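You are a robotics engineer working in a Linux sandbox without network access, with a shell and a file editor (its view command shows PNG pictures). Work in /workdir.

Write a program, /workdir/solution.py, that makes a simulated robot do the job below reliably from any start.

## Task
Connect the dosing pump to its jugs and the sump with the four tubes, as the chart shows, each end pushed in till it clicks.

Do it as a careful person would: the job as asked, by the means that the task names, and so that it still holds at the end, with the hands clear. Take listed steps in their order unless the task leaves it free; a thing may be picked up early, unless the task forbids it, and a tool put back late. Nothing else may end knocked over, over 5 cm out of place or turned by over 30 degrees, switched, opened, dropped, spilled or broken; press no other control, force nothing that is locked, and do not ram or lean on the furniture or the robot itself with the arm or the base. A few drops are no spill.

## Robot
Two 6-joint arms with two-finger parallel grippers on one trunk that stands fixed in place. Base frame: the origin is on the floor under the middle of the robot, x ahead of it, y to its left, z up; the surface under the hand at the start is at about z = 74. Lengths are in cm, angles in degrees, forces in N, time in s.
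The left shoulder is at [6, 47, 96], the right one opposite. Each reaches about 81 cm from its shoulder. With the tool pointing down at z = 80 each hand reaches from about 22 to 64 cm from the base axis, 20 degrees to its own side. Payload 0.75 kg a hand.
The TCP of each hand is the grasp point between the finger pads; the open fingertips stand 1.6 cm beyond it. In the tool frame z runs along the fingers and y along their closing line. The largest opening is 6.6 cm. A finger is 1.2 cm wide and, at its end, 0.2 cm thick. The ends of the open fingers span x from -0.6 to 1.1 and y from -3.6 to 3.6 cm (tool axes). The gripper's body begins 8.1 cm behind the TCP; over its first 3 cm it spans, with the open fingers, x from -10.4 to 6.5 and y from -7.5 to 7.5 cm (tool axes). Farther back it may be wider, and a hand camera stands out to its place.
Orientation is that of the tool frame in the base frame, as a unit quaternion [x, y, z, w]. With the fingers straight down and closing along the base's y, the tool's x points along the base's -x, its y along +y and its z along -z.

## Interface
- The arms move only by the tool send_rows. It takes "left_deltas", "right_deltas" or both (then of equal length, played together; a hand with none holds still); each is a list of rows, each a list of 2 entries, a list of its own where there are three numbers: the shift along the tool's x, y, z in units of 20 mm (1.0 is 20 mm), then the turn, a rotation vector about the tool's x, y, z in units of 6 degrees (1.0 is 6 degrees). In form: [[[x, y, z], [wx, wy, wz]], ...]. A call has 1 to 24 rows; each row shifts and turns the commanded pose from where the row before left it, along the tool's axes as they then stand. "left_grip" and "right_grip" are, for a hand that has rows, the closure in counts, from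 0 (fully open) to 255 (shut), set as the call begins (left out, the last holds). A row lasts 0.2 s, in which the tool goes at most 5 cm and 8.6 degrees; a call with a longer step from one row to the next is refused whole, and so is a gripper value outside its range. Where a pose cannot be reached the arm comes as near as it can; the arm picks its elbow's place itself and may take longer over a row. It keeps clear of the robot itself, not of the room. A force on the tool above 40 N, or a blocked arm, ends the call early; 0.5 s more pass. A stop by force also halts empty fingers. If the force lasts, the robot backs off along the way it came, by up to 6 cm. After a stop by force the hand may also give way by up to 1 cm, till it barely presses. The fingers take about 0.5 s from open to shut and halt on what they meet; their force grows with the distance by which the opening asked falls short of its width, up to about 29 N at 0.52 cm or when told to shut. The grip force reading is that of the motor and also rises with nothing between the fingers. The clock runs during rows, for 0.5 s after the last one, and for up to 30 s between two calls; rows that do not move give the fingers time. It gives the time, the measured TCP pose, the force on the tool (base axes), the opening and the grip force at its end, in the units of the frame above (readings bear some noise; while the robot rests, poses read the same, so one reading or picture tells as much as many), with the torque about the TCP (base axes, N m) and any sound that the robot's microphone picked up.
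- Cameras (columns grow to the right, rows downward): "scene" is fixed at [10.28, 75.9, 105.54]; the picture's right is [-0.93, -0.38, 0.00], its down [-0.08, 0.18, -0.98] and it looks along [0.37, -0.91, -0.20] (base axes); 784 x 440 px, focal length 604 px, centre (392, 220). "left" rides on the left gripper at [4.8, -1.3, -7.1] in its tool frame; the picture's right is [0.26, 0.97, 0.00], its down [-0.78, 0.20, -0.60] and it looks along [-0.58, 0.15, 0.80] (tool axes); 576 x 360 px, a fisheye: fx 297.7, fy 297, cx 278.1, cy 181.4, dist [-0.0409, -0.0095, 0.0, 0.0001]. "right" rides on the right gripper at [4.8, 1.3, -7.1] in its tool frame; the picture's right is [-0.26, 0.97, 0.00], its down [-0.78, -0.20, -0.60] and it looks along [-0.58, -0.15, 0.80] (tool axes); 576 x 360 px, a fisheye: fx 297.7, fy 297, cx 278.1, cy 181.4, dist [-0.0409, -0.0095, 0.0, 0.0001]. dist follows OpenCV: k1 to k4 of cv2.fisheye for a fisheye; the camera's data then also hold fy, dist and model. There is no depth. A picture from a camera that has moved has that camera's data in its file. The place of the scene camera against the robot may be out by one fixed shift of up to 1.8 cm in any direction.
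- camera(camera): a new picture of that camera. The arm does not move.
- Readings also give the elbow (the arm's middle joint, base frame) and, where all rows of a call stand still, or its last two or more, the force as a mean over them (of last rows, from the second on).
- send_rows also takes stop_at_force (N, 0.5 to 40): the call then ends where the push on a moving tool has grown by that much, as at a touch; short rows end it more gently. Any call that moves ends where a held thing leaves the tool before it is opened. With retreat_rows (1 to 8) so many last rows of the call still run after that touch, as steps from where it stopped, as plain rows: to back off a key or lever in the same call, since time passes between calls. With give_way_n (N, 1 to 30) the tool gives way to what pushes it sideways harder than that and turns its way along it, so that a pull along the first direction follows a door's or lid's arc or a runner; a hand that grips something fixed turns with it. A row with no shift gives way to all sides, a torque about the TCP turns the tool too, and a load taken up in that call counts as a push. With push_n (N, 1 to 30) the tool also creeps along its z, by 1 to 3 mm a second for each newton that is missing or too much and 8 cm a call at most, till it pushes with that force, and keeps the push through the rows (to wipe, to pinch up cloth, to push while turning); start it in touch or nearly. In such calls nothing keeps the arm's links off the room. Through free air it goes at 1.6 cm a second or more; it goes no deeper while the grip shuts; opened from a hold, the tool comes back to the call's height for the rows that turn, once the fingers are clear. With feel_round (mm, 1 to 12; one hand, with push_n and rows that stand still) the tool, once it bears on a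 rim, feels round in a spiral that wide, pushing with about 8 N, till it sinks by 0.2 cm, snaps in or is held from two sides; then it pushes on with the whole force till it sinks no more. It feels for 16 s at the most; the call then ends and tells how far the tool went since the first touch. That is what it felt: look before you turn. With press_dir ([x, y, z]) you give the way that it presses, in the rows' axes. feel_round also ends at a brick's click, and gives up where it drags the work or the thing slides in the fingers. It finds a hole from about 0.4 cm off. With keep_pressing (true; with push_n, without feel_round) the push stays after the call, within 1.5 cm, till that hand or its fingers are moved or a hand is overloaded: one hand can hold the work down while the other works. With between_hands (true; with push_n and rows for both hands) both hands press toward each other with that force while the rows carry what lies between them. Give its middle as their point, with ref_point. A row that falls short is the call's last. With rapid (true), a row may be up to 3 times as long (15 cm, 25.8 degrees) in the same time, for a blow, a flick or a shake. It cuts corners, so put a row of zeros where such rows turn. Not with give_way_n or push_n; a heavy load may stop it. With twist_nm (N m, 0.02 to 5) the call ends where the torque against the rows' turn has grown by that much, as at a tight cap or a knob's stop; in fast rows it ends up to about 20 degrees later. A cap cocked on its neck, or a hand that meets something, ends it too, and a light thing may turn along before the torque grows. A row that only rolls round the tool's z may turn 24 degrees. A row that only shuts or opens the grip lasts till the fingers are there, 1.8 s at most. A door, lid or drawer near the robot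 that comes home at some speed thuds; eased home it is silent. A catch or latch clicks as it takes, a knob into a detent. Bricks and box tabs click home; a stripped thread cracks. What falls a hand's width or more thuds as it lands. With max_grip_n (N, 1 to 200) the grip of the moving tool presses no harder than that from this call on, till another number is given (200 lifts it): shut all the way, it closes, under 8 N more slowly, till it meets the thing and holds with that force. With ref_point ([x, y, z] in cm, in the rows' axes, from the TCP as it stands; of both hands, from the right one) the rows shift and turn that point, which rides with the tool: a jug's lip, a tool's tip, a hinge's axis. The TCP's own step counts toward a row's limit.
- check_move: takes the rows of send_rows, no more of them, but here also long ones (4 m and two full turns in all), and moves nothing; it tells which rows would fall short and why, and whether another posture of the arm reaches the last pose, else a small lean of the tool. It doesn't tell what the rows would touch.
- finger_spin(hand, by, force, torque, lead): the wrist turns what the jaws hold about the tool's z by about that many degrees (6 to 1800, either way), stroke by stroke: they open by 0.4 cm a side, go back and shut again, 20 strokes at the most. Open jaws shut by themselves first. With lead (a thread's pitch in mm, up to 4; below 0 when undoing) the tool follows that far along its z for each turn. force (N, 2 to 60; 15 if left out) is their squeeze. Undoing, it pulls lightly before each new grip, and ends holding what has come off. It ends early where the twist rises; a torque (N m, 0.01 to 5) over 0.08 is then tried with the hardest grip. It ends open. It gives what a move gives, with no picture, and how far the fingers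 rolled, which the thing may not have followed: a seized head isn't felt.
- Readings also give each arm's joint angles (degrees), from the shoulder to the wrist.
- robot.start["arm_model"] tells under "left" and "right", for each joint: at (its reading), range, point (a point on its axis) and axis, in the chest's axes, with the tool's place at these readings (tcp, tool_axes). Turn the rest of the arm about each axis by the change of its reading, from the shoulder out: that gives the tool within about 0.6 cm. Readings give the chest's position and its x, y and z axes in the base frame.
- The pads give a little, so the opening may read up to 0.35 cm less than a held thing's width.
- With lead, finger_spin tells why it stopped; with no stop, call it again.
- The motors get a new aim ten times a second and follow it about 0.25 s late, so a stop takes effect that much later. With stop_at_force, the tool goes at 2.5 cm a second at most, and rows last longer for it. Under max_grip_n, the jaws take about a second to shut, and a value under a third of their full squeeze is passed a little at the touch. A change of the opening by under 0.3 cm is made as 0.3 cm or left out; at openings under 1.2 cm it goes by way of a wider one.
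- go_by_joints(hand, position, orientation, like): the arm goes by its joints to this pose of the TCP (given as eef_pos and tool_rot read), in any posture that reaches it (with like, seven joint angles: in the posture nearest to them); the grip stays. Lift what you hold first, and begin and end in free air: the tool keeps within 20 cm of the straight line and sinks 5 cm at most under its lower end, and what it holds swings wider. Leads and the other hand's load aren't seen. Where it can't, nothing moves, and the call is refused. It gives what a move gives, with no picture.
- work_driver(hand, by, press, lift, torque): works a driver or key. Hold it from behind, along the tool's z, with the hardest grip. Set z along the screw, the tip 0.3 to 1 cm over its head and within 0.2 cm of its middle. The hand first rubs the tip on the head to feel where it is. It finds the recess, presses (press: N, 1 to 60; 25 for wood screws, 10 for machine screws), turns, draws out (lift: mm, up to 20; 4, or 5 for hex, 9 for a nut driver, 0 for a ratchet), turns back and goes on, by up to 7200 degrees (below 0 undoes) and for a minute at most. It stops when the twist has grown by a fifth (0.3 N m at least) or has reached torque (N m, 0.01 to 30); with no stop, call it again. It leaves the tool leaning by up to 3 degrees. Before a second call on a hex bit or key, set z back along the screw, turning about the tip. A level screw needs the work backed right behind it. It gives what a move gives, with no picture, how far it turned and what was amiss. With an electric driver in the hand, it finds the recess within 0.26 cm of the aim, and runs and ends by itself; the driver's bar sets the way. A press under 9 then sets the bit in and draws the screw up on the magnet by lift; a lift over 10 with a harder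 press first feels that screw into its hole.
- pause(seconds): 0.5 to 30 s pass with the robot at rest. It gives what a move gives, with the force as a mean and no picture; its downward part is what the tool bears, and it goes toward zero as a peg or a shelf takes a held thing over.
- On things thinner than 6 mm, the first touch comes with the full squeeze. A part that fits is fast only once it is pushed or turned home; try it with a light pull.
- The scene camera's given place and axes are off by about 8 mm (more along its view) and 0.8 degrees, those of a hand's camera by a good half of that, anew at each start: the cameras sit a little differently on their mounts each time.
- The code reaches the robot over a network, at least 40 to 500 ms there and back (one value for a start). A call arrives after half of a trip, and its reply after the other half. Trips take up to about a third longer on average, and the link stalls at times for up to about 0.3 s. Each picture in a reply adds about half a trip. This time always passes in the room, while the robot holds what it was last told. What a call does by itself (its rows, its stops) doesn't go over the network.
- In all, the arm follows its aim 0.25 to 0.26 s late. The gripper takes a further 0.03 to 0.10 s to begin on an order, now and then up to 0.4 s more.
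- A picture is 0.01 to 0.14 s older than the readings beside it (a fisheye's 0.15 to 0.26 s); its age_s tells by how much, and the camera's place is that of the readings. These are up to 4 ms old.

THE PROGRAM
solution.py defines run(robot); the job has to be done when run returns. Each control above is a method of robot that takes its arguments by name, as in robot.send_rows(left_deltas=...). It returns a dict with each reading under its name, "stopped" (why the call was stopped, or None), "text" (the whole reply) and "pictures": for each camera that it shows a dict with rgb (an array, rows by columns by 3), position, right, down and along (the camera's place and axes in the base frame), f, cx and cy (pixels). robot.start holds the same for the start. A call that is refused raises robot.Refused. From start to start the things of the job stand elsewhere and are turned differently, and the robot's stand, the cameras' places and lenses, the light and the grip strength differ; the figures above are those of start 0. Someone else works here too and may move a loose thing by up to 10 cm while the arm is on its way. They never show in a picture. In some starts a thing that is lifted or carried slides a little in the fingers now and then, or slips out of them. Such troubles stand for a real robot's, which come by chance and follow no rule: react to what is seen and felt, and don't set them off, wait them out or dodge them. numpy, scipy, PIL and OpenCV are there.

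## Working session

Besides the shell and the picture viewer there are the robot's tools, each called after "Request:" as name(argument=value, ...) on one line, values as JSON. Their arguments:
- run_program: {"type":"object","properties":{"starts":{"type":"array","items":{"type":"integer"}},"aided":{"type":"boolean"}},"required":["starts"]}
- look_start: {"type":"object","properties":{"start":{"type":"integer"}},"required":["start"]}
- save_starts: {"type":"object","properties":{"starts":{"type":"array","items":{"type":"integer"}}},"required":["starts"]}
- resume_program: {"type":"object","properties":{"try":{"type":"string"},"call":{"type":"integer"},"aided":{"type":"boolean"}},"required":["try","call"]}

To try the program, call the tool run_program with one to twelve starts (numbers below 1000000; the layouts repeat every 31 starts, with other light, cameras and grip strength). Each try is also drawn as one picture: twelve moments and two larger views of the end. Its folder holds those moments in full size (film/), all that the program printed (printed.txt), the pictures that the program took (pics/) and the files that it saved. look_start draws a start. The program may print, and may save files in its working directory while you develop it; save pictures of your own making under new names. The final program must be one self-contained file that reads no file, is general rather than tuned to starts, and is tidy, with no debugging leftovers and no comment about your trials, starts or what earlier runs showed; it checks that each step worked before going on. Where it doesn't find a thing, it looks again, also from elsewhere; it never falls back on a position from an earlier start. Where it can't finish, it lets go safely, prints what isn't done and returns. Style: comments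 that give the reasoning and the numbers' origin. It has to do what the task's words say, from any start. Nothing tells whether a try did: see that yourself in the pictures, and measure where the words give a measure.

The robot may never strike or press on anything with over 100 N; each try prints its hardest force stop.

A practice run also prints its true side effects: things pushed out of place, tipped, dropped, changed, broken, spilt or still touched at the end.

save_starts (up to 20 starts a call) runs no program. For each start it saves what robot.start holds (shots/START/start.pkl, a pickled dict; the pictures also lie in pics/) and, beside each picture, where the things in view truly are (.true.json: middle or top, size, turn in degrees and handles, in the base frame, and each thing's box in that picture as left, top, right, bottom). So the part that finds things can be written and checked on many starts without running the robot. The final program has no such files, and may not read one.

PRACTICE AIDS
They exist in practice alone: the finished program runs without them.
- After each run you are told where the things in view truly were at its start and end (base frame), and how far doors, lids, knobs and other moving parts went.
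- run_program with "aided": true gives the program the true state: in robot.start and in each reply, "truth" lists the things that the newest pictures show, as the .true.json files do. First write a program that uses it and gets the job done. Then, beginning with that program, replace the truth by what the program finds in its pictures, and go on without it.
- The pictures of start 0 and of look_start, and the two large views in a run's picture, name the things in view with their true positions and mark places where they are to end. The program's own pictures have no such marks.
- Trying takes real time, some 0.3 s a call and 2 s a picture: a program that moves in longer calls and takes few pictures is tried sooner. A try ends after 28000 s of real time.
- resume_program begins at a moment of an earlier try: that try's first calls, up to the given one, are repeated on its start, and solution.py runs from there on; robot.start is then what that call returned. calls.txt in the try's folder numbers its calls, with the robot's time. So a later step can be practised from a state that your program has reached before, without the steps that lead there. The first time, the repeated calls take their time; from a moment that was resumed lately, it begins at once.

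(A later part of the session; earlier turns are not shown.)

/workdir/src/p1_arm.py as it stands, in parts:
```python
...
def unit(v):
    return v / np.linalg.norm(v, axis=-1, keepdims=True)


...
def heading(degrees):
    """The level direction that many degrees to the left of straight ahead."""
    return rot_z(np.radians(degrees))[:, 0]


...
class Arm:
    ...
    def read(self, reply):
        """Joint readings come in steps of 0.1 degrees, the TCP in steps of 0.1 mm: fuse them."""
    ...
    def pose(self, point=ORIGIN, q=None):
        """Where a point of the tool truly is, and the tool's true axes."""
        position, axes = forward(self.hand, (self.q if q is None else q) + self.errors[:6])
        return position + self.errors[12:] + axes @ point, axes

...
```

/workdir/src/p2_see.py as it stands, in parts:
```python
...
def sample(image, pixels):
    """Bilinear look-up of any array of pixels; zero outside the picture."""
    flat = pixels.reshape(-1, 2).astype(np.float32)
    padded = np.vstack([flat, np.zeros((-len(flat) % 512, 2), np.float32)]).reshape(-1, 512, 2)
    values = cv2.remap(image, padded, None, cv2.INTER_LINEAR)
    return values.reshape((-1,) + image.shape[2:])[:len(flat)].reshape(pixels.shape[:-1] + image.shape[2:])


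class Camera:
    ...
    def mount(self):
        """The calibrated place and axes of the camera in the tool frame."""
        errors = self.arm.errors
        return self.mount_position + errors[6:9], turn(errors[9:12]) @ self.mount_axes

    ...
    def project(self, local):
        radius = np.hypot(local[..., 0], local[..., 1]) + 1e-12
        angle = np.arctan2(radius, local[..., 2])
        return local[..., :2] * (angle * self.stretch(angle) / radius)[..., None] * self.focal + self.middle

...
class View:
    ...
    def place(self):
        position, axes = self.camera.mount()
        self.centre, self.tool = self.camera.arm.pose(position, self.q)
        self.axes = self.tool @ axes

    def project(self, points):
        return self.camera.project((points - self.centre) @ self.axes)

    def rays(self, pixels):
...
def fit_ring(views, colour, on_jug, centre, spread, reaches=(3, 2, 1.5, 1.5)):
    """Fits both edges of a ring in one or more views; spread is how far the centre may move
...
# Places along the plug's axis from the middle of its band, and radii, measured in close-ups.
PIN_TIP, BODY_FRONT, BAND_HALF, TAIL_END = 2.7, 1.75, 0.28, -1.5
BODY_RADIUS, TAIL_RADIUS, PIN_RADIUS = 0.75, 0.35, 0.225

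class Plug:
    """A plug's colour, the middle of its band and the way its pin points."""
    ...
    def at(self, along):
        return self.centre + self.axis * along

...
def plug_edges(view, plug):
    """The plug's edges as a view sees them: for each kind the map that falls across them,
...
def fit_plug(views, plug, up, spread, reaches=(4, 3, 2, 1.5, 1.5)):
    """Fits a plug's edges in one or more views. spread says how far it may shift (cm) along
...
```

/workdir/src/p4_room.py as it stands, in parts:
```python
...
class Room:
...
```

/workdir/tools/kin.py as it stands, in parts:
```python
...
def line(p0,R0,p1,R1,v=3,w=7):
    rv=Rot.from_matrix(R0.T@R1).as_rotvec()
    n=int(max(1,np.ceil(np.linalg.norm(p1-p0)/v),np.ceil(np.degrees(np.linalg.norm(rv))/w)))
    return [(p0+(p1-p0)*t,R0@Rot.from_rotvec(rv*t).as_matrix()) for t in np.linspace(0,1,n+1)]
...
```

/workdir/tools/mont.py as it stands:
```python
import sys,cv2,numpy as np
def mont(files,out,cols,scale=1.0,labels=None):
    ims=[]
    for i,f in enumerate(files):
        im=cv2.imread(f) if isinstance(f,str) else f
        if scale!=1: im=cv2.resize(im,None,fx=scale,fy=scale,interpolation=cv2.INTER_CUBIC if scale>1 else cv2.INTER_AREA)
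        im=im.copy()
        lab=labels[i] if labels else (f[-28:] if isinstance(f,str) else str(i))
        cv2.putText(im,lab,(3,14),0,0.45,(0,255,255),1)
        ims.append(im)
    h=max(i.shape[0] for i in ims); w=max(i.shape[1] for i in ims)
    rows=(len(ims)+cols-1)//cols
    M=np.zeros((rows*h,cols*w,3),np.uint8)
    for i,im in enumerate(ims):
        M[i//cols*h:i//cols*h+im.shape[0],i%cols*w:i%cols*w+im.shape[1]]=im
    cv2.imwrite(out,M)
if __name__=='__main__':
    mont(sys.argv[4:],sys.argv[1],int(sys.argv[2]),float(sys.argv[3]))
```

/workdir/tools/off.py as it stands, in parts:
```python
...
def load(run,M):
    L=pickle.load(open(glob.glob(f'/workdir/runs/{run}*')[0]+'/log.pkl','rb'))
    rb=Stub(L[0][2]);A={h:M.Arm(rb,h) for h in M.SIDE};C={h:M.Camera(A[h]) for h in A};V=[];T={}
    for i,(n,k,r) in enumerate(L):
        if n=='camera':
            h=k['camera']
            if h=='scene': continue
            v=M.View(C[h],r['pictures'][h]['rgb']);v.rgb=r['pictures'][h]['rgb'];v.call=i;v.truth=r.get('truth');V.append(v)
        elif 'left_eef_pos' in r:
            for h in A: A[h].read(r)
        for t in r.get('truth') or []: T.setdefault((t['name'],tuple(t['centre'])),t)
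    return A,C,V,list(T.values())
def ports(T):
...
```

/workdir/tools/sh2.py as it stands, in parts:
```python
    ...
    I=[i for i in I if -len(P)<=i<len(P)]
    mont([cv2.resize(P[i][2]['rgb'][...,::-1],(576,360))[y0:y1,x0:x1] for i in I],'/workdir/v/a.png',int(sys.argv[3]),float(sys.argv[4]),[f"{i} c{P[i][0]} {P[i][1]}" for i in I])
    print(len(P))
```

View /workdir/runs/020_start19/film.png

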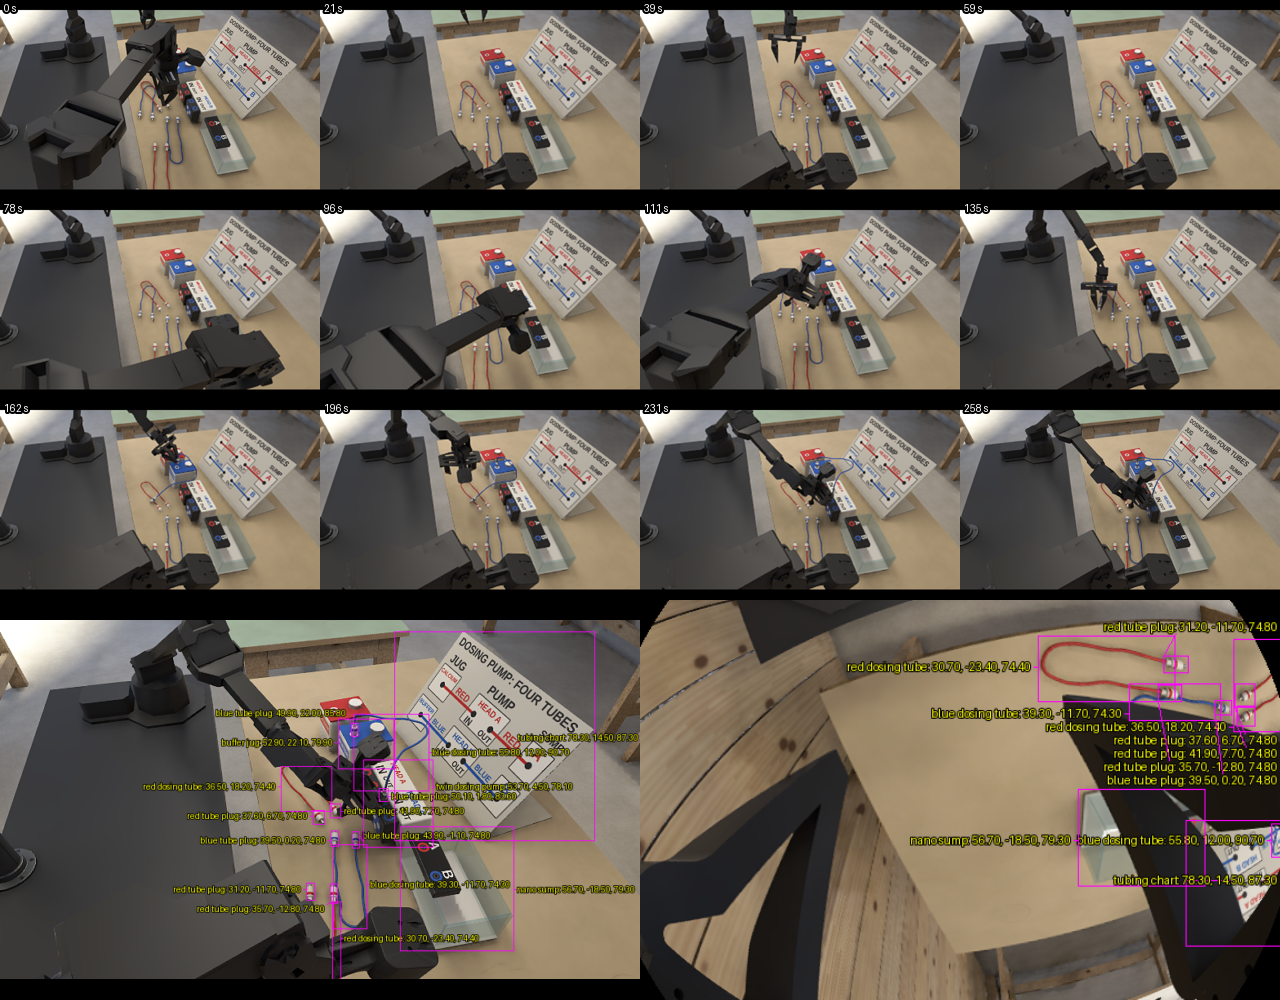

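```bash
cd /workdir/tools; cat > ov.py <<'E'
"""ov.py RUN calls cols scale [crop]: hand pictures at these call numbers, with the noted plug fit"""
from off import *
import p2_see as M,cv2
from mont import mont
def loadc(run,M):
    A,C,V,T=load(run,M);S=pickle.load(open(glob.glob(f'/workdir/runs/{run}*')[0]+'/state.pkl','rb'))
    for h in A: A[h].errors=S['errors'][h]
    for v in V: v.place()
    return A,C,{v.call:v for v in V},S
def draw(v,plugs,k,crop):
    x0,y0,x1,y1=crop;im=cv2.resize(v.rgb[y0:y1,x0:x1,::-1],None,fx=k,fy=k,interpolation=cv2.INTER_CUBIC)
    for p in plugs:
        for e in M.plug_edges(v,p):
            for u in (v.project(e[1])-[x0,y0]+.5)*k: cv2.circle(im,(int(u[0]),int(u[1])),1,(0,255,0),-1)
    cv2.putText(im,str(v.call),(30,14),0,.5,(0,255,255),1);return im
if __name__=='__main__':
    A,C,V,S=loadc(sys.argv[1],M);k=float(sys.argv[4]);crop=eval(sys.argv[5]) if len(sys.argv)>5 else (0,0,576,360)
    cs=eval(sys.argv[2])
    mont([draw(V[c],[M.Plug(*n[2]) for n in S['notes'] if n[0]==c and n[2]],k,crop) for c in cs if c in V],'/workdir/v/a.png',int(sys.argv[3]),1)
E
python3 ov.py 020_start19 "[63,73,77,106,111,115]" 3 3.3 "(215,10,365,230)"; python3 - <<'E'
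from off import *
L=pickle.load(open('/workdir/runs/020_start19/log.pkl','rb'))
for i in list(range(80,88))+list(range(117,129)):
    r=L[i][2];P=[t for t in r.get('truth') or [] if t['name']=='blue tube plug' and t['centre'][2]>80]
    print(i,r.get('left_wrist_force'),r.get('left_grip_width'),r.get('left_finger_force'),[(t['centre'],t['tilt']) for t in P])
E
```

```text
80 [-5.6, 1.4, 1.8] 1.36 33.1 [([49.8, 22.1, 86.7], 3)]
81 [-0.4, -1.0, 4.5] 1.4 33.3 [([49.8, 22.1, 86.5], 2)]
82 [0.1, 0.4, 9.4] 1.4 32.8 [([49.9, 22.1, 86.3], 2)]
83 [0.1, 0.4, 10.2] 1.4 33.6 [([49.8, 22.1, 86.2], 3)]
84 [-1.5, -0.8, 14.3] 1.36 33.1 [([49.8, 22.1, 86.1], 3)]
85 [3.2, -0.7, 16.6] 1.36 33.7 [([49.8, 22.1, 85.9], 3)]
86 [-0.1, -3.2, 17.3] 1.36 32.5 [([49.8, 22.1, 85.8], 4)]
87 [-1.6, 2.3, 2.2] 1.36 33.5 [([49.8, 22.1, 85.8], 4)]
117 [-5.4, 10.6, 1.3] 1.4 33.1 [([49.9, 22.0, 85.8], 3), ([50.6, 1.8, 84.4], 3)]
118 [2.6, -7.5, 0.3] 1.4 33.1 [([49.9, 22.0, 85.8], 3), ([50.5, 1.8, 84.1], 3)]
119 [1.3, -2.3, 5.8] 1.36 33.0 [([49.9, 22.0, 85.8], 2), ([50.5, 1.8, 83.9], 8)]
120 [-4.0, 7.8, 10.5] 1.36 33.4 [([49.9, 22.0, 85.8], 2), ([50.5, 1.8, 83.8], 8)]
121 [-4.6, 7.8, 14.1] 1.36 32.7 [([49.9, 22.0, 85.8], 2), ([50.5, 1.8, 83.8], 8)]
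122 [-4.8, 6.0, 17.9] 1.36 32.5 [([49.9, 22.0, 85.8], 2), ([50.5, 1.8, 83.7], 8)]
123 [-2.6, 4.0, 20.4] 1.36 33.4 [([49.9, 22.0, 85.8], 2), ([50.5, 1.8, 83.7], 9)]
124 [0.8, -3.8, 21.9] 1.36 32.9 [([49.9, 22.0, 85.8], 2), ([50.5, 1.8, 83.7], 9)]
125 [1.4, -3.2, 23.8] 1.36 32.3 [([49.9, 22.0, 85.8], 2), ([50.4, 1.8, 83.7], 9)]
126 [-5.3, 3.4, 29.8] 1.33 32.8 [([49.9, 22.0, 85.8], 2), ([49.9, 1.8, 83.6], 5)]
127 [-5.1, 2.2, 38.9] 1.33 32.9 [([49.9, 22.0, 85.8], 2), ([49.9, 1.8, 83.6], 5)]
128 [1.2, 0.6, 1.2] 1.33 32.7 [([49.9, 22.0, 85.8], 2), ([50.1, 1.8, 83.6], 5)]
```

View /workdir/v/a.png

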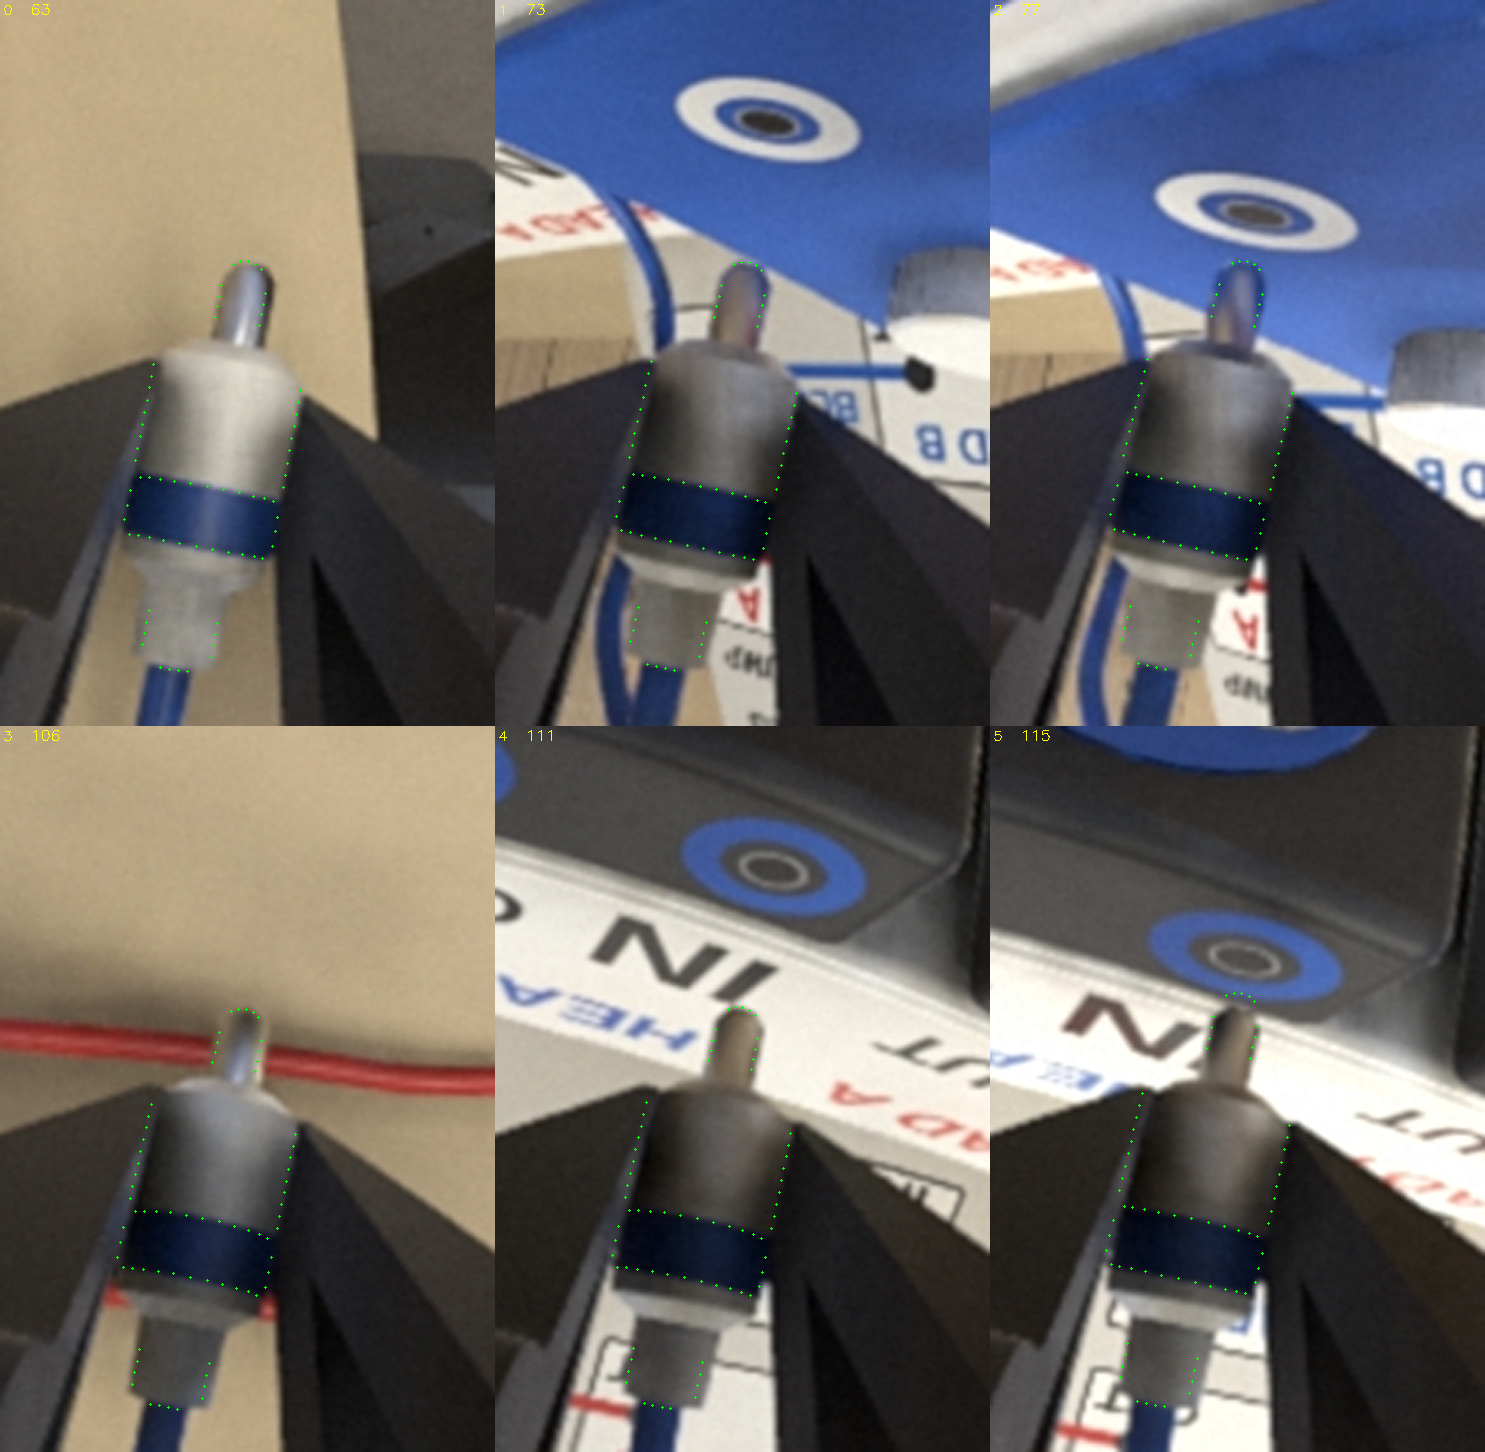

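```bash
cd /workdir/tools; python3 - <<'E'
from off import *
L=pickle.load(open('/workdir/runs/020_start19/log.pkl','rb'))
for i in range(122,129):
    r=L[i][2];print(i,[(t['centre'],t['tilt'],t['foot_top_z']) for t in r.get('truth') or [] if 'pump' in t['name']])
E
cat > t10.py <<'E'
from ov import *
ims=[]
for run,cs in (('020_start19',(55,63,98)),('020_start4',(55,63))):
  A,C,V,S=loadc(run,M)
  for c in cs:
    v=V[c];p=[M.Plug(*n[2]) for n in S['notes'] if n[0]==c and n[2]][0]
    side=M.unit(np.cross(p.axis,v.centre-p.centre));k=110
    a,b=np.meshgrid(np.arange(3.2,-2.2,-1/k),np.arange(-1.2,1.2,1/k),indexing='ij')
    im=M.sample(v.rgb.astype(np.float32),v.project(p.centre+a[...,None]*p.axis+b[...,None]*side))
    im=(255*(im/255)**.7).astype(np.uint8)[...,::-1].copy()
    for s in np.arange(-2,3.1,.5): cv2.line(im,(0,int((3.2-s)*k)),(14 if s%1 else 28,int((3.2-s)*k)),(0,255,0),1)
    for s in (-.75,-.5,-.25,0,.25,.5,.75): cv2.line(im,(int((1.2+s)*k),0),(int((1.2+s)*k),25),(0,255,0),1)
    ims.append(im)
mont(ims,'../v/a.png',5,1)
E
python3 t10.py
```

```text
122 [([53.8, 4.5, 78.0], 0, [74.0, 82.0])]
123 [([53.8, 4.5, 78.0], 0, [74.0, 82.0])]
124 [([53.8, 4.5, 78.0], 0, [74.0, 82.0])]
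125 [([53.7, 4.5, 78.0], 1, [73.9, 82.1])]
126 [([53.6, 4.5, 78.1], 4, [73.8, 82.4])]
127 [([53.6, 4.5, 78.1], 4, [73.8, 82.5])]
128 [([53.7, 4.5, 78.1], 2, [73.9, 82.3])]
```

View /workdir/v/a.png

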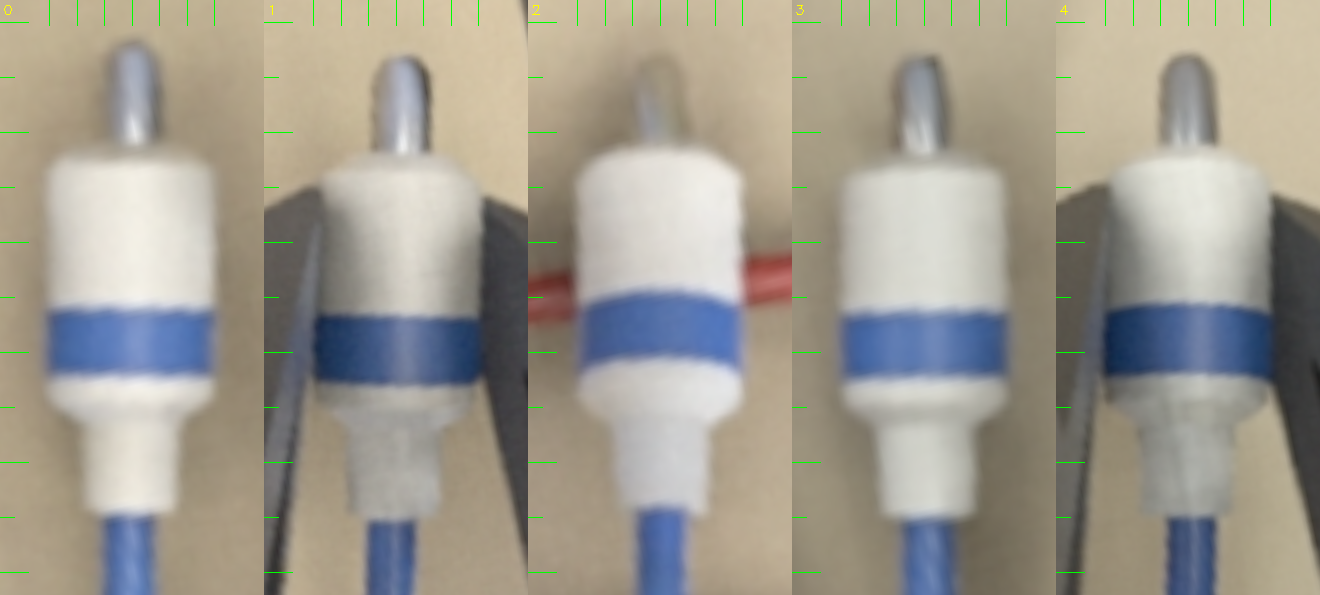

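```bash
cd /workdir; python3 - <<'E'
s=open('src/p2_see.py').read()
s=s.replace("= 2.7, 1.75, 0.28, -1.5","= 2.72, 1.75, 0.29, -1.48").replace("= 0.75, 0.35, 0.225","= 0.75, 0.41, 0.245")
s=s.replace('''    def project(self, points):
        return self.camera.project((points - self.centre) @ self.axes)
''','''    def in_tool_frame(self):
        """The same picture for things that ride with the hand."""
        view = copy.copy(self)
        view.centre, view.axes = self.camera.mount()
        return view

    def project(self, points):
        return self.camera.project((points - self.centre) @ self.axes)
''')
open('src/p2_see.py','w').write(s)
s=open('src/p1_arm.py').read()
open('src/p1_arm.py','w').write("import copy\n\n"+s)
E
cd tools; cat > t10.py <<'E'
from ov import *
import p4_room as R
for run in ('020_start19','020_start4'):
  A,C,V,S=loadc(run,M);room=R.Room()
  for t,(p,y) in zip(room.things,S['things']): t.position,t.yaw=p,y
  P={p.name:p for t in room.things for p in t.ports}
  for c,a,pl in S['notes']:
    if a[0]=='closed': h0=M.Plug('blue',a[2],a[3]);print('pick',h0.centre,h0.at(2.72),'lean %.1f'%np.degrees(np.arcsin(h0.axis[2])))
    if a[0]=='insert': port=P[a[1]];n=M.heading(a[3])
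    if a[0]=='held':
        v=V[c].in_tool_frame();f=M.fit_plug([v],h0,np.array([0,1.,0]),(.5,.5,.1,10,2),(5,3,2,1.5,1.5))
        print('  ',c,f.centre,f.at(2.72),'lean %.1f sc %.2f'%(np.degrees(np.arcsin(f.axis[2])),f.score),end=' ')
        last=f
    if a[0]=='ring':
        v=V[c];r,sh=M.fit_ring([v],'blue',port.thing.kind=='jug',port.centre+a[1],(1,1,1),(4,3,2,2,1.5));d=r-port.centre
        tr=[np.array(t['centre']) for t in v.truth if t['name']=='blue tube plug'];pos,ax=A['left'].pose(M.ORIGIN,v.q)
        TP=ports(v.truth);tp=min(TP.values(),key=lambda p:np.linalg.norm(p-r));tr=min(tr,key=lambda p:np.linalg.norm(p-r))
        fr=np.array([n,np.cross(M.UP,n),M.UP])
        print('ring-map(n,s,z)',fr@d,'rel err pick',fr@(pos+ax@h0.at(.62)-r-(tr-tp)),'fit',fr@(pos+ax@last.at(.62)-r-(tr-tp)),end='')
    if a[0] in('ring',) or (a[0]=='held' and not any(k[0]==c and k[1][0]=='ring' for k in S['notes'])): print()
E
python3 t10.py
```

```text
pick [-0.52  0.    0.89] [1.55 0.   2.66] lean 40.6
   63 [-0.4  -0.    0.86] [ 1.83 -0.02  2.43] lean 35.1 sc 0.72 
   71 [-0.39 -0.02  0.86] [ 1.84 -0.01  2.42] lean 34.9 sc 0.73 ring-map(n,s,z) [-0.15  0.05  0.18] rel err pick [ 0.22  0.06 -0.11] fit [ 0.07  0.05 -0.2 ]
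   73 [-0.41 -0.01  0.89] [ 1.81 -0.02  2.46] lean 35.2 sc 0.69 ring-map(n,s,z) [-0.12  0.05  0.14] rel err pick [ 0.17  0.02 -0.07] fit [ 0.05  0.01 -0.16]
   77 [-0.4  -0.04  0.87] [1.84 0.01 2.41] lean 34.4 sc 0.65 ring-map(n,s,z) [-0.09  0.04  0.12] rel err pick [ 0.11  0.02 -0.07] fit [-0.04 -0.01 -0.16]
pick [-0.37 -0.    0.63] [ 1.71 -0.    2.39] lean 40.3
   106 [-0.51 -0.02  0.76] [ 1.5  -0.    2.59] lean 42.2 sc 0.70 
   109 [-0.51 -0.02  0.78] [ 1.54 -0.01  2.56] lean 40.9 sc 0.70 ring-map(n,s,z) [-0.03  0.01  0.07] rel err pick [-0.21  0.03 -0.16] fit [ 0.01  0.01 -0.15]
   111 [-0.5  -0.02  0.77] [ 1.55 -0.    2.56] lean 41.1 sc 0.66 ring-map(n,s,z) [-0.04  0.05  0.08] rel err pick [-0.23  0.03 -0.22] fit [-0.03  0.02 -0.21]
   115 [-0.41 -0.03  0.72] [ 1.78 -0.04  2.33] lean 36.4 sc 0.73 ring-map(n,s,z) [-0.05  0.06  0.08] rel err pick [-0.22  0.01 -0.21] fit [-0.16 -0.02 -0.23]
pick [-0.28 -0.    0.67] [ 1.79 -0.    2.44] lean 40.6
   63 [-0.29 -0.04  0.58] [ 1.75 -0.03  2.38] lean 41.3 sc 0.75 
   70 [-0.29 -0.03  0.59] [ 1.76 -0.04  2.38] lean 41.0 sc 0.75 ring-map(n,s,z) [-0.14 -0.03  0.09] rel err pick [ 0.2   0.1  -0.32] fit [ 0.15  0.07 -0.26]
   72 [-0.29 -0.03  0.59] [ 1.77 -0.04  2.37] lean 40.8 sc 0.66 ring-map(n,s,z) [-0.07 -0.04  0.06] rel err pick [ 0.07  0.04 -0.21] fit [ 0.03  0.01 -0.15]
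   76 [-0.23 -0.05  0.55] [ 1.91 -0.08  2.23] lean 38.0 sc 0.69 ring-map(n,s,z) [-0.06 -0.04  0.04] rel err pick [ 0.05  0.06 -0.28] fit [-0.09  0.   -0.24]
```

```bash
cd /workdir/tools; cat > trk.py <<'E'
"""trk.py RUN colour first last: true plug places call by call (only changes)"""
from off import *
L=pickle.load(open(glob.glob(f'/workdir/runs/{sys.argv[1]}*')[0]+'/log.pkl','rb'));last={}
for i in range(int(sys.argv[3]),min(len(L),int(sys.argv[4])+1)):
    n,k,r=L[i];o=[]
    for t in r.get('truth') or []:
        if t['name'].startswith(sys.argv[2]):
            key=(t['name'],)+tuple(np.round(np.array(t['centre'])*1.5))
            if key not in last and i>int(sys.argv[3]): o.append('%s %s'%(t['centre'],t.get('tilt','tube '+str(t.get('corners')))))
            last[key]=1
    if o: print(i,n[:4],len(k.get('left_deltas',k.get('right_deltas',[]))),' | '.join(o))
E
python3 trk.py 020_start4 blue 62 93 | cut -c1-260; python3 ov.py 020_start4 "[94,96,98]" 3 .9
```

```text
64 send 7 [29.3, 32.4, 80.6] tube [[32.0, 24.5, 88.7], [30.6, 39.7, 80.1], [28.4, 39.7, 78.1], [27.3, 22.3, 75.3]] | [27.5, 20.5, 74.9] 81 | [32.4, 22.7, 88.7] 90
65 send 24 [41.0, 18.1, 95.8] tube [[46.1, 19.4, 96.7], [46.0, 19.5, 95.6], [33.8, 13.8, 105.2], [33.8, 13.8, 105.2]] | [37.3, 19.8, 77.5] 14 | [33.1, 13.5, 103.5] 25
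66 send 12 [40.1, 11.6, 101.2] tube [[45.2, 11.0, 102.4], [45.3, 11.1, 101.3], [32.2, 11.1, 109.8], [32.2, 11.1, 109.8]] | [38.5, 13.4, 82.6] 9 | [32.2, 11.1, 107.9] 2
67 send 13 [41.9, 11.6, 92.5] tube [[48.3, 11.4, 94.0], [48.2, 11.6, 92.9], [32.9, 11.2, 98.0], [32.9, 11.2, 98.0]] | [38.3, 12.6, 76.0] 21 | [32.9, 11.2, 96.2] 2
68 send 15 [51.5, 19.5, 88.5] tube [[57.7, 18.0, 88.1], [53.4, 22.1, 95.2], [47.3, 24.7, 95.7], [42.4, 15.6, 76.8]] | [41.0, 15.0, 75.6] 52 | [47.3, 24.7, 93.8] 2
69 send 5 [52.0, 19.5, 86.7] tube [[58.7, 17.8, 86.6], [58.1, 18.5, 89.0], [46.9, 25.0, 92.1], [42.6, 15.6, 76.6]] | [46.9, 25.0, 90.3] 2
71 send 4 [53.3, 18.9, 85.1] tube [[60.3, 17.8, 84.6], [60.1, 18.1, 86.1], [48.5, 23.1, 90.7], [42.9, 15.6, 76.4]] | [41.3, 15.0, 75.7] 67 | [48.5, 23.2, 88.8] 2
73 send 3 [53.6, 18.7, 84.4] tube [[60.7, 17.8, 83.7], [60.7, 18.0, 84.7], [43.0, 15.5, 76.4], [43.0, 15.5, 76.4]] | [48.7, 22.6, 88.0] 3
74 send 3 [53.6, 18.7, 84.1] tube [[60.8, 17.8, 83.4], [60.8, 18.0, 84.5], [43.0, 15.5, 76.3], [43.0, 15.5, 76.3]] | [48.8, 22.5, 87.6] 2
77 send 3 [53.8, 18.7, 83.8] tube [[61.0, 17.9, 83.0], [61.0, 18.0, 84.0], [43.1, 15.5, 76.3], [43.1, 15.5, 76.3]]
78 send 2 [48.8, 22.4, 86.9] 2
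79 send 2 [53.9, 18.6, 83.5] tube [[61.1, 17.9, 82.7], [61.1, 18.0, 83.7], [43.1, 15.5, 76.3], [43.1, 15.5, 76.3]]
80 send 8 [49.0, 22.3, 86.6] 2
82 send 5 [48.8, 22.4, 86.3] 6
86 send 5 [54.0, 18.5, 83.0] tube [[61.3, 17.8, 82.2], [61.3, 17.8, 82.7], [43.3, 15.4, 76.2], [43.3, 15.4, 76.2]]
```

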